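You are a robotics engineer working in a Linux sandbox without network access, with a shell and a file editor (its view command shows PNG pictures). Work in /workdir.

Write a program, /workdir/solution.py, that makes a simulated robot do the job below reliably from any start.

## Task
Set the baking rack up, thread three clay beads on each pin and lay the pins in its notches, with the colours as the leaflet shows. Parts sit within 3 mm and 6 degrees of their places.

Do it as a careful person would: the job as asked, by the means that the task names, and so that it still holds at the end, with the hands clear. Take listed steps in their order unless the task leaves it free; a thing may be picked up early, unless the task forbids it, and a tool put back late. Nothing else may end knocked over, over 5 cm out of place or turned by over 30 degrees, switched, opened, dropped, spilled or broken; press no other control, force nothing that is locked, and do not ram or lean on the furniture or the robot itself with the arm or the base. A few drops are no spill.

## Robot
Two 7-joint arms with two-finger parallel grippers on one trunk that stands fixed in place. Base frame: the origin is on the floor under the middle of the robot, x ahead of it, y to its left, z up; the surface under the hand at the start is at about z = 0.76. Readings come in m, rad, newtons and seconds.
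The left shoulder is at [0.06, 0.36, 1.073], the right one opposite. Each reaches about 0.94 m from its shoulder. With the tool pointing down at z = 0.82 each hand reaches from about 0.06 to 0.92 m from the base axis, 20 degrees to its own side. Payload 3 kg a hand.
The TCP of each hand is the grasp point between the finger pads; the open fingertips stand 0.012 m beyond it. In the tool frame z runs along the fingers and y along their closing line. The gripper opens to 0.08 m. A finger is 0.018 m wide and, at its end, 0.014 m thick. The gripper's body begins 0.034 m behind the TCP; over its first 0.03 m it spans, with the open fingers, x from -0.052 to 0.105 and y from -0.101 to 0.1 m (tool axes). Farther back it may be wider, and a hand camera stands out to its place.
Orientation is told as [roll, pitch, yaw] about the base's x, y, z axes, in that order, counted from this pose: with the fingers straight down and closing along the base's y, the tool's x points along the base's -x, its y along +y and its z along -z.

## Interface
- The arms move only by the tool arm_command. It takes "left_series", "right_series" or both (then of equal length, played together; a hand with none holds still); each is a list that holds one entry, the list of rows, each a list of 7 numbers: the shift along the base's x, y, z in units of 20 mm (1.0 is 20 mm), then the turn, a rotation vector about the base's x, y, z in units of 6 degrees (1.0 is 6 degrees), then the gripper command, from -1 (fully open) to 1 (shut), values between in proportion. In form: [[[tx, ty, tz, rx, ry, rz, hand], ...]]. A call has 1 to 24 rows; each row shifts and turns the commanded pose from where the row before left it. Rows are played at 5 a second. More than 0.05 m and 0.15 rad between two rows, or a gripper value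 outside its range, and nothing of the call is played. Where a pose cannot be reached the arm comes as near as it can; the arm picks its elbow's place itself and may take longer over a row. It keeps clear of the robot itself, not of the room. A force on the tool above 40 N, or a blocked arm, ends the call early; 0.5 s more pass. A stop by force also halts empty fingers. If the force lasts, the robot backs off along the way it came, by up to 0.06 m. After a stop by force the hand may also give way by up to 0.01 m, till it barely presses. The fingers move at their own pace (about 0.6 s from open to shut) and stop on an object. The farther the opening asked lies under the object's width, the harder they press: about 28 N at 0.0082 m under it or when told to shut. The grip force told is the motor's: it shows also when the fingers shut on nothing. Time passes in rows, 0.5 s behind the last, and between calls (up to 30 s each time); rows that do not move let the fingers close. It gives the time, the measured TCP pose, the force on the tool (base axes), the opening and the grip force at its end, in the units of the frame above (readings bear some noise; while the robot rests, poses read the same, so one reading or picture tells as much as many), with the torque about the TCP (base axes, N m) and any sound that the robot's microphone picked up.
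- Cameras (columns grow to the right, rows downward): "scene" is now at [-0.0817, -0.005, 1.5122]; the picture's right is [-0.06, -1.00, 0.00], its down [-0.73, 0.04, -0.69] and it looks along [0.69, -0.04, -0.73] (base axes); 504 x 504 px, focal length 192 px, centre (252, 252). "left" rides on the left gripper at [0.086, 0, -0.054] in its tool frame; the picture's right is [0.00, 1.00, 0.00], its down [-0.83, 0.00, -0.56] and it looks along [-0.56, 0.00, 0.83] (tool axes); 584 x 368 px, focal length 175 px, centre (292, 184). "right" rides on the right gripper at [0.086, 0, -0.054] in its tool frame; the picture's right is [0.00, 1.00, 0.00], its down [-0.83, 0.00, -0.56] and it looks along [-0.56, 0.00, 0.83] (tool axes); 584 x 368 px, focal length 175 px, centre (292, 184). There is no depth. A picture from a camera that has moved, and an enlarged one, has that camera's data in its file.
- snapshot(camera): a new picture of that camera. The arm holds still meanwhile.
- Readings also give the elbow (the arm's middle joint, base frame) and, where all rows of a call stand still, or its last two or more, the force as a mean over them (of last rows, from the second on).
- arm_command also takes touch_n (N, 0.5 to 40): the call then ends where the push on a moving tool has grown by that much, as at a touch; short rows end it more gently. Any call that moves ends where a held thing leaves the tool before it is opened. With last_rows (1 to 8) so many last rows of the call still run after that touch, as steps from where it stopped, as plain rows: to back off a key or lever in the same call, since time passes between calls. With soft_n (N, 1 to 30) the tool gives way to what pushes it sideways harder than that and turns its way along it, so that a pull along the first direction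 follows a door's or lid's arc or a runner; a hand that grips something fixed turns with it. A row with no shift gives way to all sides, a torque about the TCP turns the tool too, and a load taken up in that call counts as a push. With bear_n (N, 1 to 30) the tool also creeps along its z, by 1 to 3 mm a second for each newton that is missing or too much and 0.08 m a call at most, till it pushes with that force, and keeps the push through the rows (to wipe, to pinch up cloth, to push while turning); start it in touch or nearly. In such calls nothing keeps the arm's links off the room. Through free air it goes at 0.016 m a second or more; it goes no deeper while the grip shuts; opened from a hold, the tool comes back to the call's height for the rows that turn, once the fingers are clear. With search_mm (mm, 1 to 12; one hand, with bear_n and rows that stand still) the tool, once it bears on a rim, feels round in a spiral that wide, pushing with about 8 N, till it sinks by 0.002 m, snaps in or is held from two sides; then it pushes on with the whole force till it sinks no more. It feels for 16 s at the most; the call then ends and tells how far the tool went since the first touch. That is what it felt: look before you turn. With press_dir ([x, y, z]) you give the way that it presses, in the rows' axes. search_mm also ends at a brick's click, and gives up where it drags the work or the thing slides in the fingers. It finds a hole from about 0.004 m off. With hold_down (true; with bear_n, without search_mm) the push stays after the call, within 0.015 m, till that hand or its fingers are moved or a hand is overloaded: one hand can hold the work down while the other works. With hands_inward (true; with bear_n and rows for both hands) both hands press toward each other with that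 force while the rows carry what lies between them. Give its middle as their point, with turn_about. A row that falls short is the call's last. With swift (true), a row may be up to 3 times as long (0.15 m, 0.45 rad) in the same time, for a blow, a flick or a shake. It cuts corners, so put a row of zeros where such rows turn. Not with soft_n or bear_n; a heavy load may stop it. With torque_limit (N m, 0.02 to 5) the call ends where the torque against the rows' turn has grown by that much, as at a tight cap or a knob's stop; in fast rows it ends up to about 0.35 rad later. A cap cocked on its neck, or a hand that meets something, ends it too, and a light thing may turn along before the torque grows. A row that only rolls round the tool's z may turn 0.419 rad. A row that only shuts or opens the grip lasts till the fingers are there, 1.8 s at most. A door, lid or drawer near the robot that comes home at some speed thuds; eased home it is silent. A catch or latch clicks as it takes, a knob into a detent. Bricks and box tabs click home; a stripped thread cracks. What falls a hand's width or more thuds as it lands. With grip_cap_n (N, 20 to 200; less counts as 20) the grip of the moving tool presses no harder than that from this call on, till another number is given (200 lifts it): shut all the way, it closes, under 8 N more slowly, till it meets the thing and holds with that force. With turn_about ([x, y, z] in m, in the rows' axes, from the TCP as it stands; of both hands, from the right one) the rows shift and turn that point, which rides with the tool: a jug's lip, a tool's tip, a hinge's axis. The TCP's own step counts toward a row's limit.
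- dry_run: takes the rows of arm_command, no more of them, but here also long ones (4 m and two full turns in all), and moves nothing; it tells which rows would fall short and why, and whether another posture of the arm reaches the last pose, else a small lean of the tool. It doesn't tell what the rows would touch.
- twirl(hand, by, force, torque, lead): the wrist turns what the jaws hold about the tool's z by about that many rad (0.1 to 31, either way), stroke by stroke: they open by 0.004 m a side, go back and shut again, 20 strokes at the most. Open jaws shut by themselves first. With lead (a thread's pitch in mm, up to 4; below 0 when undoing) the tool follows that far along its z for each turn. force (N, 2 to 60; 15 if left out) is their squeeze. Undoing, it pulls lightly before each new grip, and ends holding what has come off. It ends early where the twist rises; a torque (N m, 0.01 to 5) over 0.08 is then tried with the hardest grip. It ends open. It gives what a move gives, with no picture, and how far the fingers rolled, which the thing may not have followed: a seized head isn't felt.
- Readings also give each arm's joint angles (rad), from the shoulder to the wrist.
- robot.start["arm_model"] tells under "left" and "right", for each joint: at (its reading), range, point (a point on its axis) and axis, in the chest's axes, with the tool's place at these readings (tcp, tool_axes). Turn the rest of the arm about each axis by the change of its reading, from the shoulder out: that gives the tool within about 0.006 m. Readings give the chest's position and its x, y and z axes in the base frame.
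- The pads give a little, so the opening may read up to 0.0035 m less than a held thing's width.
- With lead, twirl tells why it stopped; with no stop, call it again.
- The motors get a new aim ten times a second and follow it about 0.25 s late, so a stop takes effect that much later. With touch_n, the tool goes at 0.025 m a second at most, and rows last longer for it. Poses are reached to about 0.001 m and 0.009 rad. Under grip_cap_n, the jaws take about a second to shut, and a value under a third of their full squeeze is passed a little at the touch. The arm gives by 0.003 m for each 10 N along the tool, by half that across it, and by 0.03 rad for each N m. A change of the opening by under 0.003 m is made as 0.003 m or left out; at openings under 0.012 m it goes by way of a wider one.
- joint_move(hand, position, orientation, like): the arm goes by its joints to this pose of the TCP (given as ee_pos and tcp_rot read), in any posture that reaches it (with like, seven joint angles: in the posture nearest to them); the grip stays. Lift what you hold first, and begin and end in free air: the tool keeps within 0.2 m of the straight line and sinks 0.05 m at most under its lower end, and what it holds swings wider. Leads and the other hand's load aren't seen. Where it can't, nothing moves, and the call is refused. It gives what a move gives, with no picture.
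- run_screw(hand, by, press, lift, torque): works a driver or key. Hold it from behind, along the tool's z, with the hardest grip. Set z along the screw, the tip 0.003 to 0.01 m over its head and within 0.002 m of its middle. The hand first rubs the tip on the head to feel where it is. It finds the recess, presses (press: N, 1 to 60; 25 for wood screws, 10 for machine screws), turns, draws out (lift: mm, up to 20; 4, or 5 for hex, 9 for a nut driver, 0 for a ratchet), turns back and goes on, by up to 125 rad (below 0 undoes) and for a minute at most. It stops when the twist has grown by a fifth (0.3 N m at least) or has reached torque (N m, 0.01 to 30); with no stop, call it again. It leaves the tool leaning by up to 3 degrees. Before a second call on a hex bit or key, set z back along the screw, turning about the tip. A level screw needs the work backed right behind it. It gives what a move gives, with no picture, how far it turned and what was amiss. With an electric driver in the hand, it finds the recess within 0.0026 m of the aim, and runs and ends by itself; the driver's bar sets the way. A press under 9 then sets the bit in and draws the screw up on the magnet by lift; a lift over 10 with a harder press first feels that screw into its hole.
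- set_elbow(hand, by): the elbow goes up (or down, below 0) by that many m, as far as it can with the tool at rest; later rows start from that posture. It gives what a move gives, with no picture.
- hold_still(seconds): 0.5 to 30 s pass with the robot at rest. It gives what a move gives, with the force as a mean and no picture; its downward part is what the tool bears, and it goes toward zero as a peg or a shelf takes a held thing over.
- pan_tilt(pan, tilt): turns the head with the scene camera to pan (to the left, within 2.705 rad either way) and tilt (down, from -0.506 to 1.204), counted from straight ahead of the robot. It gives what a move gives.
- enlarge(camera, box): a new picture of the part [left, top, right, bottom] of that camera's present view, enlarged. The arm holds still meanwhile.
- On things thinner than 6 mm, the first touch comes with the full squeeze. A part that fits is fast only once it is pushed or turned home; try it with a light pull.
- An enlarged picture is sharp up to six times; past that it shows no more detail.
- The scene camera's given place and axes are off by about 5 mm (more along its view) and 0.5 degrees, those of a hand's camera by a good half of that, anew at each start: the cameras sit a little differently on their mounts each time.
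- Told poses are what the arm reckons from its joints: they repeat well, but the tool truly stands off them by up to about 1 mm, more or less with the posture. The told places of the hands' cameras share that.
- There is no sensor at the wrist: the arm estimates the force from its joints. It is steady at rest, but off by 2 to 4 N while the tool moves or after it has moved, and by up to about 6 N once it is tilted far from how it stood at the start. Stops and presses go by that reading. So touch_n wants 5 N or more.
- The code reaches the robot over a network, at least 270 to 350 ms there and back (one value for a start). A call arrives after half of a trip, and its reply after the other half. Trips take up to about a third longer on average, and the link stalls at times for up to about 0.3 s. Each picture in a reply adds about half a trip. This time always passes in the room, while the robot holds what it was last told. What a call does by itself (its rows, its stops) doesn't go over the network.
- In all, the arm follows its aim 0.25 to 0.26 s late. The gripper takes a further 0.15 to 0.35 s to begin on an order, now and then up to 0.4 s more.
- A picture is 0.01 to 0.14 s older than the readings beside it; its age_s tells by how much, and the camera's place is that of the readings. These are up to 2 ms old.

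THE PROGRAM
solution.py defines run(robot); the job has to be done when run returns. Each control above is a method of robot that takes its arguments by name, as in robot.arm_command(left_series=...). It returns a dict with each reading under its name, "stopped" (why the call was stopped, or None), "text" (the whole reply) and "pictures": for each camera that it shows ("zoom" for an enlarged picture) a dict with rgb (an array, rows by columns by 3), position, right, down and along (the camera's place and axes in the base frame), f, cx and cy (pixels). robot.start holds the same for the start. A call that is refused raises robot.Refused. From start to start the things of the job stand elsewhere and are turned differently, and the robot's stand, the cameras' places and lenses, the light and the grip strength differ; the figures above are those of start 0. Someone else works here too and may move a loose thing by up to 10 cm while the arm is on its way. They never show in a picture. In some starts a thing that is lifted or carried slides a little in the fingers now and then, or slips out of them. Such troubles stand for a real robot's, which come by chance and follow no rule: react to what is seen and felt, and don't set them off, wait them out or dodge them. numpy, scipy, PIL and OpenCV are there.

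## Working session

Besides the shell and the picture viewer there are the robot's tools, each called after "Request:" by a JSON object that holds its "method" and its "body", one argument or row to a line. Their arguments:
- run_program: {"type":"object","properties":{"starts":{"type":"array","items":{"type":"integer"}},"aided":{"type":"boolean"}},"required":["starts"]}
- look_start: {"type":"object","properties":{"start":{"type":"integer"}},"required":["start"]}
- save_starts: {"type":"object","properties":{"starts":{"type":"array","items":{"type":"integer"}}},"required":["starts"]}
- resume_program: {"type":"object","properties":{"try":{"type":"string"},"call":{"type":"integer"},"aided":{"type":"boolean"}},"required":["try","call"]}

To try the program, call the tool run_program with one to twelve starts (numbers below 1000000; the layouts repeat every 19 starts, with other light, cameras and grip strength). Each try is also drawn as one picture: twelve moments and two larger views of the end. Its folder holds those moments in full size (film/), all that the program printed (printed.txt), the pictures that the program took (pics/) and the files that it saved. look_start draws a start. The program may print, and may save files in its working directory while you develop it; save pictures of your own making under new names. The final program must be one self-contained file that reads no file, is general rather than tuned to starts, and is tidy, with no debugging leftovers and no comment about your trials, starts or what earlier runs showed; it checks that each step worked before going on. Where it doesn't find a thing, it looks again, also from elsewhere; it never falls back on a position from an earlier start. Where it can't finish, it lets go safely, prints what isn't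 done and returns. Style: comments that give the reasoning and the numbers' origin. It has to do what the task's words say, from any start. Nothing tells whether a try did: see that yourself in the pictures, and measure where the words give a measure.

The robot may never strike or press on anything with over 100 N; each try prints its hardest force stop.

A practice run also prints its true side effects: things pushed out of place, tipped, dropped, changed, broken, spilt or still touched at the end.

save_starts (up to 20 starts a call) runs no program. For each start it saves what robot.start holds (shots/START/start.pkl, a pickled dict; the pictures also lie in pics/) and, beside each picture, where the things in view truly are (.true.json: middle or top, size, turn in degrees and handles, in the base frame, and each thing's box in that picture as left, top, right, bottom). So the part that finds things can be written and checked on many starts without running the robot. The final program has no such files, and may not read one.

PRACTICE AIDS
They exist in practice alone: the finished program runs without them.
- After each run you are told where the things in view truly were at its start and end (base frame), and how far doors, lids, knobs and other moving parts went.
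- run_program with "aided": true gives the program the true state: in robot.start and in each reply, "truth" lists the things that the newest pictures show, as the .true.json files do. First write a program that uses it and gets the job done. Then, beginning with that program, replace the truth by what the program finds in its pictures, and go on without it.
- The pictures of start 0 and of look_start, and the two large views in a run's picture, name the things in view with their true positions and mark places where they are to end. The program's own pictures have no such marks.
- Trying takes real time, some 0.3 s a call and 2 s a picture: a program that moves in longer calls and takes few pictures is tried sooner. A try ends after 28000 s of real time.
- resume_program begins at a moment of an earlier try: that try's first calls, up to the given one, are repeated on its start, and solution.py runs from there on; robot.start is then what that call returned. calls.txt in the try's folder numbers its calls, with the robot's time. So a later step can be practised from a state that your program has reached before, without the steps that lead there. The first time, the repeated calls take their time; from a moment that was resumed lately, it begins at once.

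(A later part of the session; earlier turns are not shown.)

Request:
{"method": "run_program", "body": {
  "starts": [130,131,132,133,134,135,136,137,138,139,140,141],
  "aided": true
}}

```text
start 130: the program ran to its end; ended at 1162 s after 634 calls; force stops 0; side effects: none; picture: runs/047_start130/film.png
truly, at the start (base frame, m): notched rack side middle [0.884, 0.198, 0.797], turned -135.0 degrees; notched rack side middle [0.856, 0.17, 0.797], turned -135.0 degrees; bead pin middle [0.757, 0.163, 0.835], turned -135.0 degrees; clay bead middle [0.659, 0.185, 0.779], turned 115.0 degrees; clay bead middle [0.587, -0.011, 0.779], turned 37.0 degrees; clay bead middle [0.542, -0.037, 0.779], turned 60.0 degrees; bead pin middle [0.803, 0.117, 0.835], turned -135.0 degrees; clay bead middle [0.631, 0.052, 0.779], turned 36.0 degrees; clay bead middle [0.419, -0.141, 0.77], turned 58.0 degrees; clay bead middle [0.586, 0.097, 0.779], turned 122.0 degrees; bead pin middle [0.849, 0.071, 0.835], turned -135.0 degrees; clay bead middle [0.514, -0.135, 0.779], turned -5.0 degrees; clay bead middle [0.541, -0.32, 0.77], turned 120.0 degrees; clay bead middle [0.613, 0.152, 0.779], turned -22.0 degrees; bead board middle [0.693, 0.028, 0.775], turned -135.0 degrees; baking rack base middle [0.721, 0.0, 0.776], turned -135.0 degrees
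truly, at the end (base frame, m): notched rack side middle [0.749, 0.027, 0.797], turned -135.0 degrees; notched rack side middle [0.694, -0.027, 0.797], turned -135.0 degrees; bead pin middle [0.693, 0.028, 0.809], turned 135.0 degrees; clay bead middle [0.765, -0.014, 0.809], turned 135.0 degrees; clay bead middle [0.75, -0.027, 0.809], turned 135.0 degrees; clay bead middle [0.736, -0.041, 0.809], turned -45.0 degrees; bead pin middle [0.722, -0.001, 0.809], turned 135.0 degrees; clay bead middle [0.736, 0.014, 0.809], turned -45.0 degrees; clay bead middle [0.722, 0.0, 0.809], turned -45.0 degrees; clay bead middle [0.708, -0.014, 0.809], turned -45.0 degrees; bead pin middle [0.75, -0.028, 0.809], turned 135.0 degrees; clay bead middle [0.707, 0.043, 0.809], turned -45.0 degrees; clay bead middle [0.693, 0.029, 0.809], turned 135.0 degrees; clay bead middle [0.679, 0.015, 0.809], turned 135.0 degrees
Trying again: the left hand's fingers are empty.
The rack is set up and all three pins lie in it.

start 131: the program ran to its end; ended at 1242 s after 672 calls; force stops 0; side effects: none; picture: runs/047_start131/film.png
truly, at the start (base frame, m): notched rack side middle [0.884, 0.198, 0.797], turned -135.0 degrees; notched rack side middle [0.856, 0.17, 0.797], turned -135.0 degrees; bead pin middle [0.757, 0.163, 0.835], turned -135.0 degrees; clay bead middle [0.612, 0.029, 0.779], turned -129.0 degrees; clay bead middle [0.636, -0.091, 0.779], turned 57.0 degrees; clay bead middle [0.525, -0.081, 0.779], turned 147.0 degrees; bead pin middle [0.803, 0.117, 0.835], turned -135.0 degrees; clay bead middle [0.595, -0.241, 0.779], turned 27.0 degrees; clay bead middle [0.402, -0.072, 0.779], turned -64.0 degrees; clay bead middle [0.481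, 0.044, 0.77], turned 119.0 degrees; bead pin middle [0.849, 0.071, 0.835], turned -135.0 degrees; clay bead middle [0.583, 0.147, 0.77], turned 72.0 degrees; clay bead middle [0.461, -0.147, 0.779], turned 174.0 degrees; clay bead middle [0.523, -0.146, 0.779], turned -56.0 degrees; bead board middle [0.693, 0.028, 0.775], turned -135.0 degrees; baking rack base middle [0.721, 0.0, 0.776], turned -135.0 degrees
truly, at the end (base frame, m): notched rack side middle [0.748, 0.027, 0.797], turned -135.0 degrees; notched rack side middle [0.694, -0.027, 0.797], turned -135.0 degrees; bead pin middle [0.692, 0.028, 0.809], turned 135.0 degrees; clay bead middle [0.764, -0.014, 0.809], turned -45.0 degrees; clay bead middle [0.75, -0.028, 0.809], turned -45.0 degrees; clay bead middle [0.736, -0.042, 0.809], turned -45.0 degrees; bead pin middle [0.721, -0.001, 0.809], turned 135.0 degrees; clay bead middle [0.735, 0.014, 0.809], turned 135.0 degrees; clay bead middle [0.721, 0.0, 0.809], turned 135.0 degrees; clay bead middle [0.707, -0.014, 0.809], turned 135.0 degrees; bead pin middle [0.749, -0.029, 0.809], turned 135.0 degrees; clay bead middle [0.708, 0.044, 0.809], turned -45.0 degrees; clay bead middle [0.693, 0.029, 0.809], turned 135.0 degrees; clay bead middle [0.679, 0.015, 0.809], turned -45.0 degrees
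Trying again: bead 2 of the far pin is no longer as it was.
The rack is set up and all three pins lie in it.

start 132: the program ran to its end; ended at 1007 s after 569 calls; force stops 0; side effects: none; picture: runs/047_start132/film.png
truly, at the start (base frame, m): notched rack side middle [0.813, 0.127, 0.797], turned -135.0 degrees; notched rack side middle [0.785, 0.099, 0.797], turned -135.0 degrees; bead pin middle [0.686, 0.092, 0.835], turned -135.0 degrees; clay bead middle [0.477, -0.005, 0.779], turned 117.0 degrees; clay bead middle [0.506, 0.027, 0.779], turned -8.0 degrees; clay bead middle [0.407, -0.01, 0.77], turned 32.0 degrees; bead pin middle [0.732, 0.046, 0.835], turned -135.0 degrees; clay bead middle [0.422, -0.336, 0.77], turned -60.0 degrees; clay bead middle [0.462, -0.188, 0.779], turned 42.0 degrees; clay bead middle [0.528, -0.029, 0.779], turned -148.0 degrees; bead pin middle [0.778, 0.0, 0.835], turned -135.0 degrees; clay bead middle [0.588, 0.078, 0.779], turned 79.0 degrees; clay bead middle [0.418, -0.213, 0.779], turned -52.0 degrees; clay bead middle [0.596, -0.163, 0.779], turned -150.0 degrees; bead rack leaflet middle [0.799, -0.273, 0.893], turned -132.0 degrees; bead board middle [0.622, -0.042, 0.775], turned -135.0 degrees
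truly, at the end (base frame, m): notched rack side middle [0.678, -0.044, 0.797], turned -135.0 degrees; notched rack side middle [0.623, -0.098, 0.797], turned -135.0 degrees; bead pin middle [0.622, -0.042, 0.809], turned -45.0 degrees; clay bead middle [0.693, -0.086, 0.809], turned 135.0 degrees; clay bead middle [0.678, -0.1, 0.809], turned -45.0 degrees; clay bead middle [0.664, -0.114, 0.809], turned 135.0 degrees; bead pin middle [0.651, -0.071, 0.809], turned 135.0 degrees; clay bead middle [0.665, -0.057, 0.809], turned -45.0 degrees; clay bead middle [0.65, -0.071, 0.809], turned -45.0 degrees; clay bead middle [0.636, -0.085, 0.809], turned 135.0 degrees; bead pin middle [0.679, -0.1, 0.809], turned 135.0 degrees; clay bead middle [0.636, -0.028, 0.809], turned 135.0 degrees; clay bead middle [0.622, -0.042, 0.809], turned -45.0 degrees; clay bead middle [0.608, -0.056, 0.809], turned 135.0 degrees; kitchen scale tare button middle [0.445, -0.876, 0.929], slid to -0.0 (shut 0.0, open 0.002)
truly, parts that move: kitchen scale tare button slides from 0 (shut) to 2 (open) mm: -0 at the start, -0 to -0 on the way, -0 at the end
The rack is set up and all three pins lie in it.

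start 133: the program ran to its end; ended at 1177 s after 605 calls; force stops 0; side effects: none; picture: runs/047_start133/film.png
truly, at the start (base frame, m): notched rack side middle [0.813, 0.198, 0.797], turned -135.0 degrees; notched rack side middle [0.785, 0.17, 0.797], turned -135.0 degrees; bead pin middle [0.686, 0.163, 0.835], turned -135.0 degrees; clay bead middle [0.407, -0.013, 0.779], turned -52.0 degrees; clay bead middle [0.459, 0.106, 0.77], turned -134.0 degrees; clay bead middle [0.573, 0.172, 0.779], turned -41.0 degrees; bead pin middle [0.732, 0.117, 0.835], turned -135.0 degrees; clay bead middle [0.513, -0.226, 0.779], turned 22.0 degrees; clay bead middle [0.39, -0.24, 0.77], turned -62.0 degrees; clay bead middle [0.43, -0.072, 0.779], turned -17.0 degrees; bead pin middle [0.778, 0.071, 0.835], turned -135.0 degrees; clay bead middle [0.51, 0.148, 0.77], turned -9.0 degrees; clay bead middle [0.598, -0.094, 0.779], turned 1.0 degrees; clay bead middle [0.527, -0.169, 0.779], turned 157.0 degrees; burnt clay offcut middle [0.611, -0.435, 0.764], turned -83.0 degrees; baking rack base middle [0.651, 0.0, 0.776], turned -135.0 degrees
truly, at the end (base frame, m): notched rack side middle [0.676, 0.029, 0.797], turned -135.0 degrees; notched rack side middle [0.622, -0.026, 0.797], turned -135.0 degrees; bead pin middle [0.62, 0.03, 0.809], turned 136.0 degrees; clay bead middle [0.691, -0.013, 0.809], turned -45.0 degrees; clay bead middle [0.677, -0.027, 0.809], turned -45.0 degrees; clay bead middle [0.663, -0.041, 0.809], turned 140.0 degrees; bead pin middle [0.649, 0.002, 0.809], turned -44.0 degrees; clay bead middle [0.663, 0.017, 0.809], turned -44.0 degrees; clay bead middle [0.649, 0.002, 0.809], turned 136.0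 degrees; clay bead middle [0.635, -0.012, 0.809], turned 135.0 degrees; bead pin middle [0.678, -0.027, 0.809], turned 135.0 degrees; clay bead middle [0.634, 0.045, 0.809], turned 136.0 degrees; clay bead middle [0.62, 0.03, 0.809], turned -44.0 degrees; clay bead middle [0.606, 0.016, 0.809], turned 136.0 degrees; kitchen scale tare button middle [0.445, -0.805, 0.929], slid to -0.0 (shut 0.0, open 0.002)
truly, parts that move: kitchen scale tare button slides from 0 (shut) to 2 (open) mm: -0 at the start, -0 to -0 on the way, -0 at the end
The rack is set up and all three pins lie in it.

start 134: the program ran to its end; ended at 1259 s after 678 calls; force stops 0; side effects: none; picture: runs/047_start134/film.png
truly, at the start (base frame, m): notched rack side middle [0.635, 0.265, 0.797], turned -90.0 degrees; notched rack side middle [0.635, 0.225, 0.797], turned -90.0 degrees; bead pin middle [0.57, 0.15, 0.835], turned -90.0 degrees; clay bead middle [0.448, -0.086, 0.77], turned 68.0 degrees; clay bead middle [0.583, -0.247, 0.779], turned -13.0 degrees; clay bead middle [0.553, -0.056, 0.779], turned 36.0 degrees; bead pin middle [0.635, 0.15, 0.835], turned -90.0 degrees; clay bead middle [0.506, 0.018, 0.779], turned -9.0 degrees; clay bead middle [0.509, -0.236, 0.779], turned 46.0 degrees; clay bead middle [0.508, -0.068, 0.779], turned -38.0 degrees; bead pin middle [0.7, 0.15, 0.835], turned -90.0 degrees; clay bead middle [0.776, -0.299, 0.77], turned -49.0 degrees; clay bead middle [0.631, -0.224, 0.779], turned -76.0 degrees; clay bead middle [0.635, -0.113, 0.779], turned 73.0 degrees; bead board middle [0.62, 0.01, 0.775], turned -90.0 degrees; baking rack base middle [0.66, 0.01, 0.776], turned -90.0 degrees
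truly, at the end (base frame, m): notched rack side middle [0.657, 0.048, 0.797], turned -89.0 degrees; notched rack side middle [0.658, -0.028, 0.797], turned -89.0 degrees; bead pin middle [0.618, 0.009, 0.809], turned 0.0 degrees; clay bead middle [0.698, 0.03, 0.809], turned -180.0 degrees; clay bead middle [0.698, 0.01, 0.809], turned -180.0 degrees; clay bead middle [0.698, -0.01, 0.809], turned -180.0 degrees; bead pin middle [0.657, 0.009, 0.809], turned -180.0 degrees; clay bead middle [0.658, 0.031, 0.809], turned 0.0 degrees; clay bead middle [0.658, 0.01, 0.809], turned -180.0 degrees; clay bead middle [0.657, -0.01, 0.809], turned -180.0 degrees; bead pin middle [0.698, 0.009, 0.809], turned -180.0 degrees; clay bead middle [0.618, 0.03, 0.809], turned -180.0 degrees; clay bead middle [0.618, 0.01, 0.809], turned 0.0 degrees; clay bead middle [0.618, -0.01, 0.809], turned -180.0 degrees
Trying again: bead 1 of the middle pin is no longer as it was.
The rack is set up and all three pins lie in it.

start 135: the program ran to its end; ended at 1154 s after 592 calls; force stops 0; side effects: none; picture: runs/047_start135/film.png
truly, at the start (base frame, m): notched rack side middle [0.485, 0.615, 0.797], turned -90.0 degrees; notched rack side middle [0.485, 0.575, 0.797], turned -90.0 degrees; bead pin middle [0.42, 0.5, 0.835], turned -90.0 degrees; clay bead middle [0.362, 0.432, 0.779], turned 54.0 degrees; clay bead middle [0.422, 0.273, 0.779], turned 84.0 degrees; clay bead middle [0.306, 0.272, 0.77], turned 167.0 degrees; bead pin middle [0.485, 0.5, 0.835], turned -90.0 degrees; clay bead middle [0.361, 0.309, 0.779], turned 23.0 degrees; clay bead middle [0.5, 0.114, 0.779], turned -38.0 degrees; clay bead middle [0.59, 0.07, 0.779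], turned 62.0 degrees; bead pin middle [0.55, 0.5, 0.835], turned -90.0 degrees; clay bead middle [0.544, 0.461, 0.779], turned 144.0 degrees; clay bead middle [0.445, 0.098, 0.779], turned -109.0 degrees; clay bead middle [0.497, 0.065, 0.779], turned 75.0 degrees; bead board middle [0.47, 0.36, 0.775], turned -90.0 degrees; baking rack base middle [0.51, 0.36, 0.776], turned -90.0 degrees
truly, at the end (base frame, m): notched rack side middle [0.511, 0.398, 0.797], turned -90.0 degrees; notched rack side middle [0.51, 0.321, 0.797], turned -90.0 degrees; bead pin middle [0.47, 0.36, 0.809], turned 0.0 degrees; clay bead middle [0.55, 0.379, 0.809], turned 0.0 degrees; clay bead middle [0.55, 0.359, 0.809], turned 180.0 degrees; clay bead middle [0.55, 0.339, 0.809], turned 180.0 degrees; bead pin middle [0.511, 0.36, 0.809], turned -1.0 degrees; clay bead middle [0.511, 0.38, 0.809], turned -1.0 degrees; clay bead middle [0.51, 0.36, 0.809], turned -1.0 degrees; clay bead middle [0.51, 0.34, 0.809], turned 179.0 degrees; bead pin middle [0.55, 0.359, 0.809], turned 0.0 degrees; clay bead middle [0.47, 0.38, 0.809], turned 0.0 degrees; clay bead middle [0.471, 0.36, 0.809], turned 0.0 degrees; clay bead middle [0.47, 0.34, 0.809], turned 180.0 degrees
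The rack is set up and all three pins lie in it.

start 136: the program ran to its end; ended at 3471 s after 1506 calls; force stops 0; side effects: none; picture: runs/047_start136/film.png
truly, at the start (base frame, m): notched rack side middle [0.884, 0.198, 0.797], turned -135.0 degrees; notched rack side middle [0.856, 0.17, 0.797], turned -135.0 degrees; bead pin middle [0.757, 0.163, 0.835], turned -135.0 degrees; clay bead middle [0.797, 0.17, 0.779], turned 51.0 degrees; clay bead middle [0.622, 0.05, 0.779], turned 28.0 degrees; bead pin middle [0.803, 0.117, 0.835], turned -135.0 degrees; clay bead middle [0.487, -0.237, 0.77], turned -97.0 degrees; clay bead middle [0.405, -0.013, 0.77], turned 55.0 degrees; clay bead middle [0.535, -0.074, 0.779], turned -9.0 degrees; bead pin middle [0.849, 0.071, 0.835], turned -135.0 degrees; clay bead middle [0.71, 0.129, 0.779], turned 24.0 degrees; clay bead middle [0.518, 0.1, 0.77], turned -168.0 degrees; clay bead middle [0.541, 0.036, 0.779], turned -5.0 degrees; baking rack base middle [0.721, 0.0, 0.776], turned -135.0 degrees; bead board middle [0.693, 0.028, 0.775], turned -135.0 degrees; bead rack leaflet middle [0.867, -0.204, 0.893], turned -132.0 degrees
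truly, at the end (base frame, m): notched rack side middle [0.749, 0.027, 0.797], turned -135.0 degrees; notched rack side middle [0.694, -0.027, 0.797], turned -135.0 degrees; bead pin middle [0.693, 0.029, 0.809], turned 135.0 degrees; clay bead middle [0.88, 0.103, 0.792], turned 136.0 degrees; clay bead middle [0.894, 0.118, 0.793], turned 137.0 degrees; clay bead middle [0.908, 0.134, 0.793], turned 139.0 degrees; bead pin middle [0.721, 0.0, 0.809], turned 135.0 degrees; clay bead middle [0.721, 0.0, 0.809], turned 135.0 degrees; clay bead middle [0.707, -0.014, 0.809], turned -47.0 degrees; bead pin middle [0.894, 0.119, 0.793], turned 132.0 degrees; clay bead middle [0.707, 0.042, 0.809], turned -45.0 degrees; clay bead middle [0.692, 0.028, 0.809], turned -45.0 degrees; clay bead middle [0.678, 0.014, 0.809], turned -45.0 degrees
Trying again: the left hand's fingers are empty.
Trying again: no hand can look there.
Trying again: no hand can look there.
Trying again: the far pin is not to be found.
Trying again: no hand can get at the far pin.
Trying again: no hand can get at the far pin.
Trying again: no hand can get at the far pin.
Trying again: no hand can get at the far pin.
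Trying again: no hand can get at the far pin.
Trying again: no hand can get at the far pin.
Trying again: no hand can get at the far pin.
Trying again: no hand can get at the far pin.
Trying again: no hand can get at the far pin.
Trying again: no hand can get at the far pin.
The far pin has to wait until the others are out of the way.
Trying again: no hand can get at the far pin.
Trying again: no hand can get at the far pin.
Trying again: no hand can get at the far pin.
Trying again: no hand can get at the far pin.
Trying again: no hand can get at the far pin.
Trying again: no hand can get at the far pin.
Trying again: no hand can get at the far pin.
Trying again: no hand can get at the far pin.
Trying again: no hand can get at the far pin.
Trying again: no hand can get at the far pin.
Trying again: no hand can get at the far pin.
Trying again: no hand can get at the far pin.
Trying again: no hand can get at the far pin.
Trying again: no hand can get at the far pin.
Giving up: a step keeps failing.
Not done: the far pin is not laid.

start 137: the program ran to its end; ended at 912 s after 531 calls; force stops 0; side effects: none; picture: runs/047_start137/film.png
truly, at the start (base frame, m): notched rack side middle [0.813, 0.127, 0.797], turned -135.0 degrees; notched rack side middle [0.785, 0.099, 0.797], turned -135.0 degrees; bead pin middle [0.686, 0.092, 0.835], turned -135.0 degrees; clay bead middle [0.528, -0.102, 0.779], turned 32.0 degrees; clay bead middle [0.558, -0.216, 0.779], turned -156.0 degrees; clay bead middle [0.481, -0.093, 0.779], turned 120.0 degrees; bead pin middle [0.732, 0.046, 0.835], turned -135.0 degrees; clay bead middle [0.455, -0.286, 0.779], turned 163.0 degrees; clay bead middle [0.451, -0.03, 0.779], turned 86.0 degrees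; clay bead middle [0.479, -0.231, 0.779], turned 133.0 degrees; bead pin middle [0.778, 0.0, 0.835], turned -135.0 degrees; clay bead middle [0.339, -0.146, 0.779], turned 12.0 degrees; clay bead middle [0.504, -0.307, 0.779], turned 167.0 degrees; clay bead middle [0.472, 0.054, 0.77], turned -146.0 degrees; baking rack base middle [0.651, -0.071, 0.776], turned -135.0 degrees; bead rack leaflet middle [0.833, -0.236, 0.893], turned -132.0 degrees
truly, at the end (base frame, m): notched rack side middle [0.678, -0.044, 0.797], turned -135.0 degrees; notched rack side middle [0.623, -0.097, 0.797], turned -135.0 degrees; bead pin middle [0.622, -0.043, 0.809], turned -46.0 degrees; clay bead middle [0.694, -0.085, 0.809], turned -46.0 degrees; clay bead middle [0.679, -0.099, 0.809], turned 134.0 degrees; clay bead middle [0.665, -0.112, 0.809], turned 134.0 degrees; bead pin middle [0.651, -0.071, 0.809], turned 134.0 degrees; clay bead middle [0.666, -0.056, 0.809], turned -46.0 degrees; clay bead middle [0.651, -0.07, 0.809], turned 134.0 degrees; clay bead middle [0.637, -0.084, 0.809], turned 134.0 degrees; bead pin middle [0.679, -0.099, 0.809], turned 134.0 degrees; clay bead middle [0.637, -0.028, 0.809], turned 134.0 degrees; clay bead middle [0.623, -0.042, 0.809], turned 134.0 degrees; clay bead middle [0.608, -0.056, 0.809], turned 134.0 degrees
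The rack is set up and all three pins lie in it.

start 138: the program ran to its end; ended at 1269 s after 615 calls; force stops 0; side effects: none; picture: runs/047_start138/film.png
truly, at the start (base frame, m): notched rack side middle [0.435, 0.665, 0.797], turned -90.0 degrees; notched rack side middle [0.435, 0.625, 0.797], turned -90.0 degrees; bead pin middle [0.37, 0.55, 0.835], turned -90.0 degrees; clay bead middle [0.494, 0.177, 0.779], turned -9.0 degrees; clay bead middle [0.315, 0.407, 0.779], turned 110.0 degrees; clay bead middle [0.461, 0.593, 0.779], turned -153.0 degrees; bead pin middle [0.435, 0.55, 0.835], turned -90.0 degrees; clay bead middle [0.275, 0.074, 0.77], turned 76.0 degrees; clay bead middle [0.612, 0.16, 0.77], turned 151.0 degrees; clay bead middle [0.354, 0.224, 0.779], turned 23.0 degrees; bead pin middle [0.5, 0.55, 0.835], turned -90.0 degrees; clay bead middle [0.284, 0.449, 0.779], turned 171.0 degrees; clay bead middle [0.503, 0.118, 0.779], turned -32.0 degrees; clay bead middle [0.297, 0.189, 0.779], turned -101.0 degrees; bead board middle [0.42, 0.41, 0.775], turned -90.0 degrees; baking rack base middle [0.46, 0.41, 0.776], turned -90.0 degrees
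truly, at the end (base frame, m): notched rack side middle [0.46, 0.448, 0.797], turned -90.0 degrees; notched rack side middle [0.46, 0.372, 0.797], turned -90.0 degrees; bead pin middle [0.42, 0.41, 0.809], turned 0.0 degrees; clay bead middle [0.5, 0.43, 0.809], turned 0.0 degrees; clay bead middle [0.5, 0.409, 0.809], turned 0.0 degrees; clay bead middle [0.5, 0.389, 0.809], turned 180.0 degrees; bead pin middle [0.46, 0.409, 0.809], turned 0.0 degrees; clay bead middle [0.46, 0.429, 0.809], turned 175.0 degrees; clay bead middle [0.46, 0.409, 0.809], turned 180.0 degrees; clay bead middle [0.46, 0.389, 0.809], turned -154.0 degrees; bead pin middle [0.5, 0.41, 0.809], turned 0.0 degrees; clay bead middle [0.42, 0.43, 0.809], turned -180.0 degrees; clay bead middle [0.42, 0.41, 0.809], turned 0.0 degrees; clay bead middle [0.419, 0.39, 0.809], turned 0.0 degrees
The rack is set up and all three pins lie in it.

start 139: the program ran to its end; ended at 1136 s after 600 calls; force stops 0; side effects: none; picture: runs/047_start139/film.png
truly, at the start (base frame, m): notched rack side middle [0.635, 0.265, 0.797], turned -90.0 degrees; notched rack side middle [0.635, 0.225, 0.797], turned -90.0 degrees; bead pin middle [0.57, 0.15, 0.835], turned -90.0 degrees; clay bead middle [0.476, 0.161, 0.779], turned 31.0 degrees; clay bead middle [0.574, -0.258, 0.779], turned 33.0 degrees; clay bead middle [0.672, -0.231, 0.779], turned 146.0 degrees; bead pin middle [0.635, 0.15, 0.835], turned -90.0 degrees; clay bead middle [0.596, -0.168, 0.779], turned 29.0 degrees; clay bead middle [0.786, -0.236, 0.77], turned 87.0 degrees; clay bead middle [0.57, -0.112, 0.779], turned -110.0 degrees; bead pin middle [0.7, 0.15, 0.835], turned -90.0 degrees; clay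 bead middle [0.508, -0.014, 0.779], turned -55.0 degrees; clay bead middle [0.691, -0.326, 0.77], turned -26.0 degrees; clay bead middle [0.484, -0.084, 0.779], turned -111.0 degrees; baking rack base middle [0.66, 0.01, 0.776], turned -90.0 degrees; bead board middle [0.62, 0.01, 0.775], turned -90.0 degrees
truly, at the end (base frame, m): notched rack side middle [0.66, 0.048, 0.797], turned -90.0 degrees; notched rack side middle [0.659, -0.03, 0.797], turned -90.0 degrees; bead pin middle [0.619, 0.009, 0.809], turned 0.0 degrees; clay bead middle [0.7, 0.028, 0.809], turned -1.0 degrees; clay bead middle [0.7, 0.008, 0.809], turned 180.0 degrees; clay bead middle [0.7, -0.012, 0.809], turned 180.0 degrees; bead pin middle [0.659, 0.009, 0.809], turned 180.0 degrees; clay bead middle [0.66, 0.03, 0.809], turned 180.0 degrees; clay bead middle [0.659, 0.01, 0.809], turned 180.0 degrees; clay bead middle [0.659, -0.01, 0.809], turned 0.0 degrees; bead pin middle [0.7, 0.008, 0.809], turned 180.0 degrees; clay bead middle [0.619, 0.03, 0.809], turned 0.0 degrees; clay bead middle [0.619, 0.01, 0.809], turned 180.0 degrees; clay bead middle [0.619, -0.01, 0.809], turned 0.0 degrees
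The rack is set up and all three pins lie in it.

start 140: the program ran to its end; ended at 1174 s after 603 calls; force stops 0; side effects: none; picture: runs/047_start140/film.png
truly, at the start (base frame, m): notched rack side middle [0.849, 0.092, 0.797], turned -135.0 degrees; notched rack side middle [0.82, 0.064, 0.797], turned -135.0 degrees; bead pin middle [0.721, 0.057, 0.835], turned -135.0 degrees; clay bead middle [0.614, 0.075, 0.779], turned 169.0 degrees; clay bead middle [0.619, 0.01, 0.779], turned 24.0 degrees; bead pin middle [0.767, 0.011, 0.835], turned -135.0 degrees; clay bead middle [0.544, 0.005, 0.779], turned -15.0 degrees; clay bead middle [0.508, -0.025, 0.779], turned 35.0 degrees; clay bead middle [0.547, -0.206, 0.779], turned 98.0 degrees; bead pin middle [0.813, -0.035, 0.835], turned -135.0 degrees; clay bead middle [0.518, -0.278, 0.779], turned -59.0 degrees; clay bead middle [0.613, -0.242, 0.779], turned -86.0 degrees; clay bead middle [0.42, -0.253, 0.779], turned -66.0 degrees; bead rack leaflet middle [0.825, -0.302, 0.893], turned -133.0 degrees; baking rack base middle [0.686, -0.106, 0.776], turned -135.0 degrees; bead board middle [0.658, -0.078, 0.775], turned -135.0 degrees
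truly, at the end (base frame, m): notched rack side middle [0.713, -0.078, 0.797], turned -135.0 degrees; notched rack side middle [0.659, -0.132, 0.797], turned -135.0 degrees; bead pin middle [0.658, -0.078, 0.81], turned 135.0 degrees; clay bead middle [0.728, -0.12, 0.809], turned 135.0 degrees; clay bead middle [0.714, -0.134, 0.809], turned -45.0 degrees; clay bead middle [0.7, -0.148, 0.809], turned 136.0 degrees; bead pin middle [0.685, -0.105, 0.81], turned 135.0 degrees; clay bead middle [0.7, -0.091, 0.809], turned 135.0 degrees; clay bead middle [0.685, -0.105, 0.809], turned 135.0 degrees; clay bead middle [0.671, -0.119, 0.809], turned -45.0 degrees; bead pin middle [0.714, -0.134, 0.81], turned 135.0 degrees; clay bead middle [0.673, -0.063, 0.809], turned 135.0 degrees; clay bead middle [0.659, -0.077, 0.809], turned -45.0 degrees; clay bead middle [0.644, -0.091, 0.809], turned 135.0 degrees
The rack is set up and all three pins lie in it.

start 141: the program ran to its end; ended at 1030 s after 564 calls; force stops 0; side effects: none; picture: runs/047_start141/film.png
truly, at the start (base frame, m): notched rack side middle [0.848, 0.163, 0.797], turned -135.0 degrees; notched rack side middle [0.82, 0.135, 0.797], turned -135.0 degrees; bead pin middle [0.721, 0.127, 0.835], turned -135.0 degrees; clay bead middle [0.361, -0.172, 0.77], turned -56.0 degrees; clay bead middle [0.466, -0.027, 0.779], turned -16.0 degrees; clay bead middle [0.57, 0.016, 0.779], turned -90.0 degrees; bead pin middle [0.767, 0.081, 0.835], turned -135.0 degrees; clay bead middle [0.472, -0.231, 0.779], turned -66.0 degrees; clay bead middle [0.601, 0.132, 0.779], turned 136.0 degrees; clay bead middle [0.535, -0.213, 0.779], turned -9.0 degrees; bead pin middle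 [0.813, 0.035, 0.835], turned -135.0 degrees; clay bead middle [0.53, -0.293, 0.779], turned 2.0 degrees; clay bead middle [0.49, 0.088, 0.77], turned 24.0 degrees; clay bead middle [0.52, -0.149, 0.779], turned 72.0 degrees; bead board middle [0.658, -0.007, 0.775], turned -135.0 degrees; baking rack base middle [0.686, -0.035, 0.776], turned -135.0 degrees
truly, at the end (base frame, m): notched rack side middle [0.714, -0.008, 0.797], turned -135.0 degrees; notched rack side middle [0.659, -0.062, 0.797], turned -135.0 degrees; bead pin middle [0.658, -0.008, 0.809], turned 135.0 degrees; clay bead middle [0.728, -0.05, 0.809], turned 127.0 degrees; clay bead middle [0.714, -0.064, 0.809], turned 135.0 degrees; clay bead middle [0.7, -0.078, 0.809], turned 135.0 degrees; bead pin middle [0.685, -0.036, 0.809], turned 135.0 degrees; clay bead middle [0.699, -0.022, 0.809], turned 135.0 degrees; clay bead middle [0.685, -0.036, 0.809], turned 135.0 degrees; clay bead middle [0.671, -0.05, 0.809], turned -45.0 degrees; bead pin middle [0.714, -0.064, 0.809], turned 135.0 degrees; clay bead middle [0.673, 0.007, 0.809], turned -45.0 degrees; clay bead middle [0.658, -0.007, 0.809], turned 135.0 degrees; clay bead middle [0.644, -0.021, 0.809], turned -45.0 degrees; kitchen scale tare button middle [0.48, -0.841, 0.929], slid to -0.0 (shut 0.0, open 0.002)
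truly, parts that move: kitchen scale tare button slides from 0 (shut) to 2 (open) mm: -0 at the start, -0 to -0 on the way, -0 at the end
The rack is set up and all three pins lie in it.
```

```bash
cd /workdir && python3 t_end.py 047; cat lp.sh; grep -n "" runs/047_start136/dbg.txt | grep -v -E "bead fit|pin fit|side fit|base fit|  dry|shape|board fit|skewer fit" | sed -n '/pin 0 /,$p' | cut -c1-200 | head -60
```

```text
130 base moved [0. 0. 0.] 0.0 side 0.8 [-0.4  0.7  0. ] pin 1.5 [-0.   1.4 -0.5] bead 2.6 [-2.6 -0.4  0. ]
131 base moved [1. 0. 0.] 0.0 side 0.3 [0.3 0.  0. ] pin 1.1 [ 0.7  0.7 -0.5] bead 1.9 [-1.9 -0.3  0. ]
132 base moved [-1.  0.  0.] 0.0 side 0.8 [ 0.4 -0.7  0. ] pin 1.1 [ 0.  -1.  -0.5] bead 1.9 [1.9 0.3 0. ]
133 base moved [-2.  2.  0.] 0.0 side 2.8 [ 0.3 -2.8  0. ] pin 3.3 [ 0.7 -3.1 -0.5] bead 4.0 [ 1.2 -3.8  0. ]
134 base moved [-3.  0.  0.] 1.0 side 3.0 [ 0.5 -3.   0. ] pin 3.2 [ 1.  -3.  -0.5] bead 3.2 [-1. -3.  0.]
135 base moved [0. 0. 0.] 0.0 side 1.1 [0.5 1.  0. ] pin 1.1 [ 1.   0.  -0.5] bead 2.0 [2. 0. 0.]
136 base moved [0. 0. 0.] 0.0 side 0.8 [-0.4  0.7  0. ] pin 207.1 [-206.5   -1.8  -16.5] bead 206.6 [-206.    -2.5  -16. ]
137 base moved [0. 1. 0.] 0.0 side 1.4 [-0.3 -1.4  0. ] pin 0.9 [ 0.7 -0.3 -0.5] bead 2.2 [-1.9 -1.1  0. ]
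138 base moved [0. 0. 0.] 0.0 side 0.5 [-0.5 -0.   0. ] pin 1.1 [ 1.  -0.  -0.5] bead 2.0 [2. 0. 0.]
139 base moved [ 0. -1.  0.] 0.0 side 1.8 [ 1.5 -1.   0. ] pin 2.1 [ 2.  -0.  -0.5] bead 3.0 [ 3. -0.  0.]
140 base moved [0. 0. 0.] 0.0 side 1.2 [-1.  -0.7  0. ] pin 1.5 [-0.  -1.4  0.5] bead 1.9 [-1.9 -0.3  0. ]
141 base moved [0. 0. 0.] 0.0 side 0.8 [-0.4  0.7  0. ] pin 1.5 [ 1.4 -0.  -0.5] bead 2.6 [ 2.6 -0.   0. ]
#!/bin/sh
# pin stage of the log, repeats folded
r=$1; shift
for s in "$@"; do echo "== $s"; sed -n '/^pin 0/,$p' runs/${r}_start$s/dbg.txt | grep -E "DROP|RESULT|TROUBLE|loose pin|shift pin|^pin|ESCAPE|stand" | sed -E 's/TROUBLE (.*) [0-9.]+ \[.*/T \1/' | python3 -c "
import sys,re
seen={};out=[]
for l in sys.stdin:
    l=re.sub(r' +',' ',l.strip()); k=re.sub(r'[-0-9. ]+','',l)
    if l.startswith(('DROP','RESULT')): seen={}
    seen[k]=seen.get(k,0)+1
    if seen[k]<=1 or (seen[k]<=2 and 'loose' in l): out.append(l[:150])
print('\n'.join(out))"; done
114:pin 0 left -45
115:STOP call 447 stopped in row 5 (left hand): the held thing left the tool; the commanded pose is now the 
116:TROUBLE the left hand's fingers are empty 882.9 [-0.11  -0.002  0.26 ]
118:  base [ 0.3 -0.1 -0.2] -0.0
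120:  untwist left [-1.  -0.8 -0.3  2.5 -0.2  1.4  0.2]
122:  base [ 0.5  1.1 -0.5] 0.1
125:  base [0.3 1.2 0.7] 0.1
127:TROUBLE no hand can look there 924.5 [-0.122  0.034  0.181]
129:  base [-0.1 -0.2  0.1] -0.0
132:  base [ 0.6  1.4 -0.2] 0.1
135:  base [0.3 1.1 0.7] 0.1
136:  untwist right [-1.3 -0.7 -0.   2.5 -0.   1.4  0. ]
138:TROUBLE no hand can look there 963.5 [-0.121  0.035  0.18 ]
139:  untwist left [-1.2 -0.7 -0.1  2.5 -0.   1.4  0. ]
141:  base [-0.1 -0.3 -0.3] 0.2
144:  base [0.4 1.1 0.1] 0.1
147:  base [0.6 1.  0.8] 0.1
149:  untwist right [-2.9  1.6  2.4  2.4 -0.9  2.1  1. ]
152:  untwist right [-2.9  1.6  2.4  2.4 -0.9  2.1  1. ]
153:  untwist right [-1.3 -0.7 -0.   2.5 -0.   1.3  0. ]
154:  untwist left [-1.3 -0.7  0.   2.5  0.   1.4 -0. ]
155:  untwist right [-1.6 -0.7  0.2  2.5  0.1  1.4 -0.2]
157:  miss 3.1 0.3
158:  untwist left [-1.3 -0.7  0.   2.5  0.   1.4 -0. ]
161:  untwist right [-0.6 -0.8 -0.5  2.5 -0.4  1.4  0.4]
162:  untwist left [-1.3 -0.7  0.   2.5  0.   1.4 -0. ]
163:  untwist right [-1.3 -0.7 -0.   2.5 -0.   1.3  0. ]
164:  untwist left [-1.3 -0.7 -0.   2.5 -0.   1.4  0. ]
165:TROUBLE the far pin is not to be found 1265.9 [ 0.465 -0.075  0.17 ]
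167:  base [ 0.6  1.2 -0.2] 0.1
170:  base [ 0.4  1.4 -0.3] 0.1
173:  base [0.5 1.4 0.8] 0.1
174:  untwist right [-0.8 -0.8 -0.4  2.5 -0.3  1.4  0.3]
176:  untwist left [-1.3 -0.7  0.   2.5  0.   1.4 -0. ]
178:  untwist right [-1.3 -0.7 -0.   2.5 -0.   1.4  0. ]
180:  untwist left [-1.3 -0.7 -0.   2.5 -0.   1.4  0. ]
182:  loose pin [-199.3   39.3    8.9] [-1.   -0.01  0.01] [ 9.   9.2 10.5] [[-206.0, 39.0, 10.0]]
183:TROUBLE no hand can get at the far pin 1377.3 [-0.163  0.017  0.156]
184:  untwist left [-0.7 -0.9 -0.5  2.5 -0.4  1.4  0.4]
186:  base [ 0.2  0.  -0.4] 0.1
189:  base [ 0.3  1.3 -0.3] 0.1
192:  base [0.6 1.1 0.5] 0.1
193:  untwist right [-2.9  1.6  2.4  2.4 -0.9  2.1  1. ]
195:  loose pin [-196.9   39.2    9.5] [-1.   -0.03  0.02] [11.5 11.5 12.6] [[-206.0, 39.0, 10.0]]
196:TROUBLE no hand can get at the far pin 1443.5 [-0.233 -0.019  0.169]
197:  untwist left [-2.9  1.5  2.4  2.4 -0.9  2.1  1. ]
199:  base [ 0.  -0.1 -0.5] 0.0
202:  base [ 0.6  1.2 -0.3] 0.1
204:  untwist right [-2.9  1.6  2.4  2.4 -0.9  2.   1. ]
206:  base [0.3 1.1 0.6] 0.1
207:  untwist right [-1.3 -0.7 -0.   2.5 -0.   1.4 -0. ]
209:  loose pin [-206.8   38.5   10. ] [-1.   -0.03  0.02] [1.6 1.5 2.6] [[-206.0, 39.0, 10.0]]
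210:TROUBLE no hand can get at the far pin 1530.6 [-0.229 -0.019  0.168]
211:  untwist left [-2.9  1.6  2.4  2.4 -0.9  2.1  1. ]
213:  base [-0.4 -0.1  0.2] 0.0
216:  base [ 0.3  1.4 -0.1] 0.0
219:  base [0.3 1.2 0.7] 0.0
220:  untwist right [-2.9  1.6  2.4  2.4 -0.9  2.1  1. ]
222:  loose pin [-204.2   39.6    9.2] [-1.   -0.05  0.  ] [4.  4.3 5.4] [[-206.0, 39.0, 10.0]]
223:TROUBLE no hand can get at the far pin 1601.3 [-0.139  0.038  0.168]
```

View /workdir/runs/047_start136/film.png

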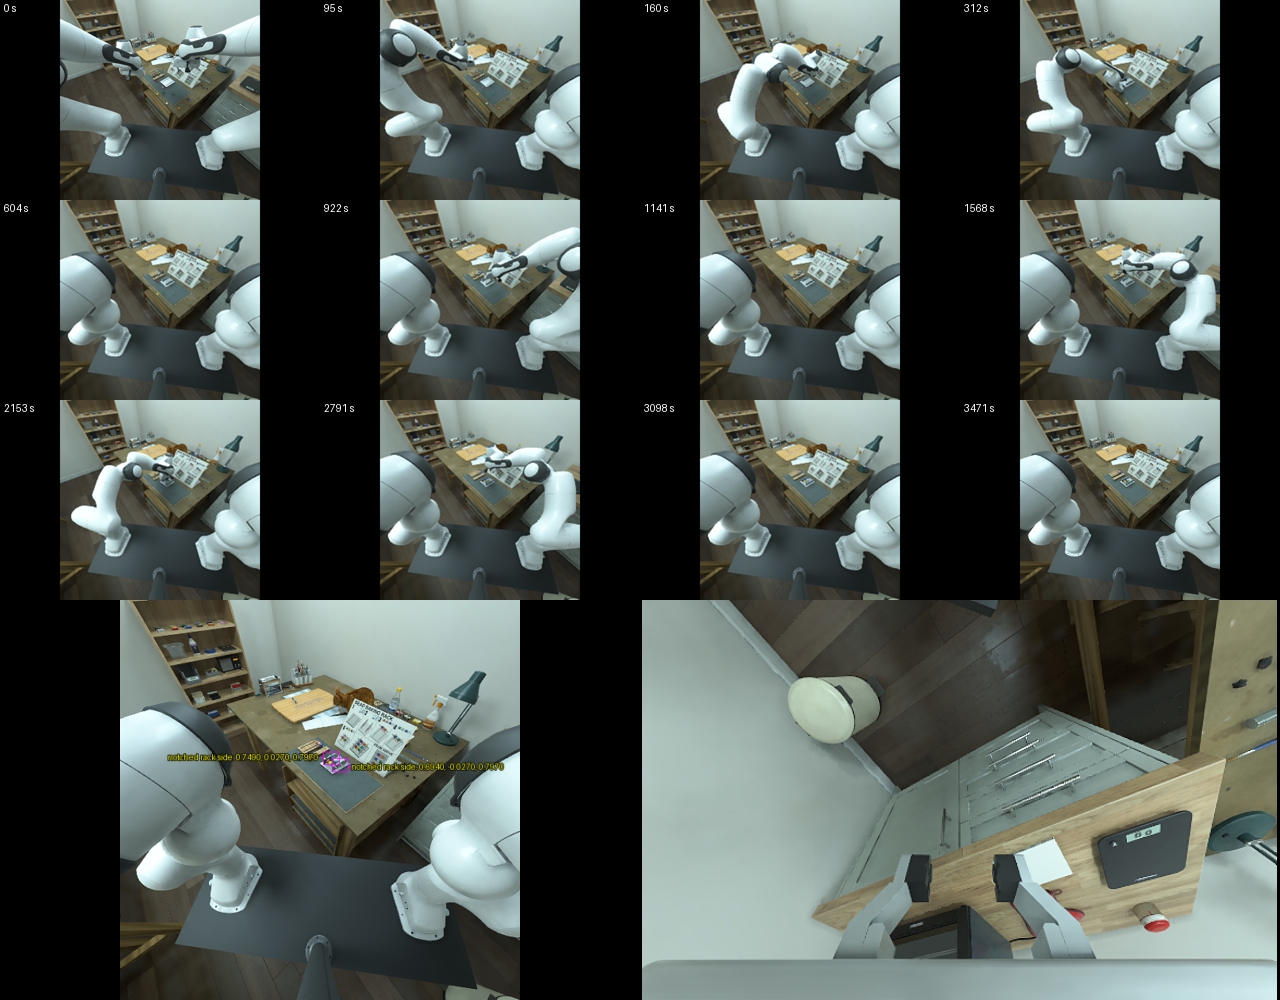

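```bash
cd /workdir && cat src/d_plan.py
```

```text
# ---------------------------------------------------------------------------
# Clearance and routes
# ---------------------------------------------------------------------------

# The hand as boxes in the tool frame (x, y and z ranges in mm), measured in
# pictures that one hand's camera took of the other hand.
HAND_BOXES = MM * np.array([
    [[-19, 19], [-103, 103], [-160, -34]],    # body, with the cable and grip above it
    [[-32, 32], [-32, 32], [-113, -88]],      # flange
    [[-53, -19], [-22, 22], [-85, -45]],      # box opposite the camera
    [[19, 75], [-8, 8], [-100, -70]],         # camera stalk
    [[72, 107], [-14, 14], [-86, -50]],       # camera
    [[-45, 45], [-32, 32], [-260, -113]],     # wrist, as a cross of two boxes
    [[-32, 32], [-45, 45], [-260, -113]],
    [[-75, 75], [-75, 75], [-280, -150]],     # wrist joints, wherever they stand
])
FINGER_BOXES = MM * np.array([
    [[-9, 9], [0, 15], [-8, 12]],             # tip, with y counted from the pad
    [[-10.5, 10.5], [4, 26], [-34, -8]],      # shank
])
AMPLE_GAP = 12 * MM     # several times the error of any place that was measured
LEAST_EASE = 0.08       # rad left to each joint's end, since the robot picks its own elbow


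def finger_boxes(opening):
    finger = FINGER_BOXES + vec(0, opening / 2, 0)[:, None]
    mirrored = finger.copy()
    mirrored[:, 1] = -finger[:, 1, ::-1]
    return np.concatenate([finger, mirrored])


def finger_drop(tilt):
    """How far the lowest corner of a fingertip stands under the grasp point."""
    return FINGER_BOXES[0, 2, 1] * np.cos(tilt) + FINGER_BOXES[0, 0, 1] * abs(np.sin(tilt))


def box_points(boxes, spacing):
    """A grid of points through each box."""
    return np.concatenate([np.stack(np.meshgrid(*(np.linspace(a, b, 2 + int((b - a) / spacing)) for a, b in box)),
                                    -1).reshape(-1, 3) for box in boxes])


# Only the parts of the hand below the wrist can come near the floor.
HAND_POINTS = box_points(HAND_BOXES[:5].clip(-90 * MM), 15 * MM)


def balls(points, radius):
    points = np.reshape(points, (-1, 3))
    return np.c_[points, np.full(len(points), radius)]


def sheet(centre, half_a, half_b, spacing):
    """A grid of points over a rectangle given by its middle and half edges."""
    a, b = (np.linspace(-1, 1, 2 + int(2 * np.linalg.norm(h) / spacing)) for h in (half_a, half_b))
    return centre + a[:, None, None] * half_a + b[None, :, None] * half_b


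def within(box, local, margin=0.0):
    return (np.abs(local[..., :2] - box[:2]) < box[3:] + margin).all(-1)


class Room:
    """What the hands have to keep clear of: named clouds of balls, and the floor under them."""

    def __init__(self, board):
        self.board = self.base = board
        self.things = {}
        self.mishaps = []   # the arms and poses at which the present step has gone wrong

    def floor(self, points, margin=3 * MM, block=PIN_BLOCK):
        """The height of the desk, the board or the block at points, or a margin beside them."""
        on_board, on_base = self.board.local(points), self.base.local(points)
        height = DESK
        for box, local in (BOARD, on_board), (block, on_board), (SIDE_HOLDER, on_board), (BASE, on_base):
            height = np.where(within(box, local, margin), box[2], height)
        return self.board.origin[2] + height

    def skim(self, pose, opening):
        """The pose at the height at which the fingers just clear the floor."""
        fingers = pose.p + box_points(finger_boxes(opening), 5 * MM) @ pose.R.T
        # The block is the highest step, where a leaning finger needs the widest berth; its ends leave room for that.
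        floor = self.floor(fingers, block=PIN_BLOCK + vec(0, 0, 0, 0, 6 * MM))
        return pose.moved(((floor - fingers[:, 2]).max() + 1.5 * MM) * UP)

    def gap(self, poses, opening, without=(), load=None):
        """Least gap between the hand (with its load, as boxes) and the things at any pose."""
        things = np.concatenate([b for name, b in self.things.items() if name not in without])
        fingers, load = finger_boxes(opening), np.zeros((0, 3, 2)) if load is None else load
        boxes = np.concatenate([HAND_BOXES, fingers, load])
        middles, halves = boxes.mean(2), np.diff(boxes)[..., 0] / 2
        body = np.concatenate([HAND_POINTS] + [box_points([box], 1) for box in load])
        tips = box_points(fingers, 5 * MM)
        least = 20 * MM

        def over_floor(points):
            low = points[points[:, 2] < self.board.origin[2] + PIN_BLOCK[2] + least]
            return (low[:, 2] - self.floor(low)).min(initial=least)

        for pose in poses:
            R = pose.R
            # The fingertips are meant to come close to the floor; they only must not touch it.
            if over_floor(pose.p + tips @ R.T) < 0.8 * MM:
                return -1.0
            least = over_floor(pose.p + body @ R.T).clip(max=least)
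            local = (things[:, :3] - pose.p) @ R
            near = (np.abs(local[:, :2]).max(1) < 0.15) & (local[:, 2] < 0.17)
            if near.any():
                outside = np.abs(local[near, None] - middles) - halves
                distance = np.linalg.norm(np.maximum(outside, 0), axis=2) + np.minimum(outside.max(2), 0)
                least = min(least, (distance - things[near, 3:]).min())
            if least < 0:
                break
        return float(least)

    def is_alone(self, pose, opening, name):
        """Whether the closing fingers would catch nothing but the named thing."""
        local = (np.concatenate([b[:, :3] for other, b in self.things.items() if other != name]) - pose.p) @ pose.R
        return not (np.abs(local + 10 * MM * UP) < vec(14 * MM, opening / 2, 27 * MM)).all(1).any()

    def rate(self, arm, pose, opening, without=(), load=None, least=1.5 * MM):
        """How good it is to come straight down to a pose: up to 2, or None if it cannot be done."""
        if self.gap([pose], opening, without, load) < least:
            return None
        top = pose.at_height(max(pose.p[2], self.board.origin[2] + PIN_LENGTH + 30 * MM))
        ease = arm.kinematics.ease(pose)
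        if ease < LEAST_EASE:
            return None
        gap = self.gap([pose] + between(pose, top, 12 * MM, 1), opening, without, load)
        ease = min(ease, arm.kinematics.ease(top))
        if gap < least or ease < LEAST_EASE:
            return None
        rating = min(gap / AMPLE_GAP, 1) + min(ease / 0.4, 1)
        # What has gone wrong is not tried the same way again while there is another way.
        for failed, where in self.mishaps:
            if failed is arm:
                alike = np.linalg.norm((where.p - pose.p)[:2]) < 40 * MM and abs(where.yaw - pose.yaw) < 25 * DEG
                rating *= 0.6 if alike else 0.93
        return rating

    def can_swing(self, start, end):
        """Whether there is room for a move by the joints, which strays 0.2 m aside and 0.05 m down."""
        things = np.concatenate(list(self.things.values()))
        way = np.linspace(start, end, 20)
        # The hand reaches another 0.1 m aside and, when it leans, some way below the tool.
        near = (np.linalg.norm((things[:, None, :3] - way)[..., :2], axis=2) < 0.3).any(1)
        return things[near, 2].max(initial=self.board.origin[2]) < min(start[2], end[2]) - 0.1

    def route(self, arm, goal, load=None):
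        """Waypoints up, across and down to a goal, as low and direct as is safe."""
        start, kinematics = arm.pose, arm.kinematics
        opening = max(arm.opening, arm.width)
        # A tilted tool cannot swing round at full stretch, nor close to the
        # shoulder: the detours turn it at a comfortable distance, upright or as it is.
        bearings = [kinematics.bearing(pose.p) for pose in (start, goal)]
        middle = kinematics.shoulder + 0.5 * level(np.mean(bearings))
        detours = [[Pose(middle, pose.yaw + np.mean(bearings) - bearing, share * pose.tilt)
                    for pose, bearing in zip((start, goal), bearings)] for share in (0, 1)]
        # A way that is harder on the joints than its two ends is kept for last.
        wanted, awkward = min(kinematics.ease(start), kinematics.ease(goal), 0.3) - 0.03, []
        for rise in (0, 0.155, 0.2, 0.26, 0.34):
            for vias in [[]] + detours * (rise > 0):
                z = self.board.origin[2] + rise
                way = [pose.at_height(max(pose.p[2], z)) for pose in [start, goal]]
                way[1:1] = [via.at_height(max(z, (start.p[2] + goal.p[2]) / 2)) for via in vias]
                poses = way[:1] + [p for a, b in zip(way, way[1:]) for p in between(a, b, 25 * MM, 0.2)]
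                if self.gap(poses, opening, load=load) < AMPLE_GAP:
                    continue
                ease = min(map(kinematics.ease, poses[2::2]), default=1.0)
                if ease < max(wanted, 0.03):
                    awkward.append((ease, way + [goal]))
                elif arm.can_follow(way + [goal]):
                    return way + [goal]
        for ease, way in sorted(awkward, key=lambda pair: -round(pair[0], 1)):
            if ease > 0.03 and arm.can_follow(way):
                return way
        raise NoRoute(f"the {arm.name} hand has no clear route")
```

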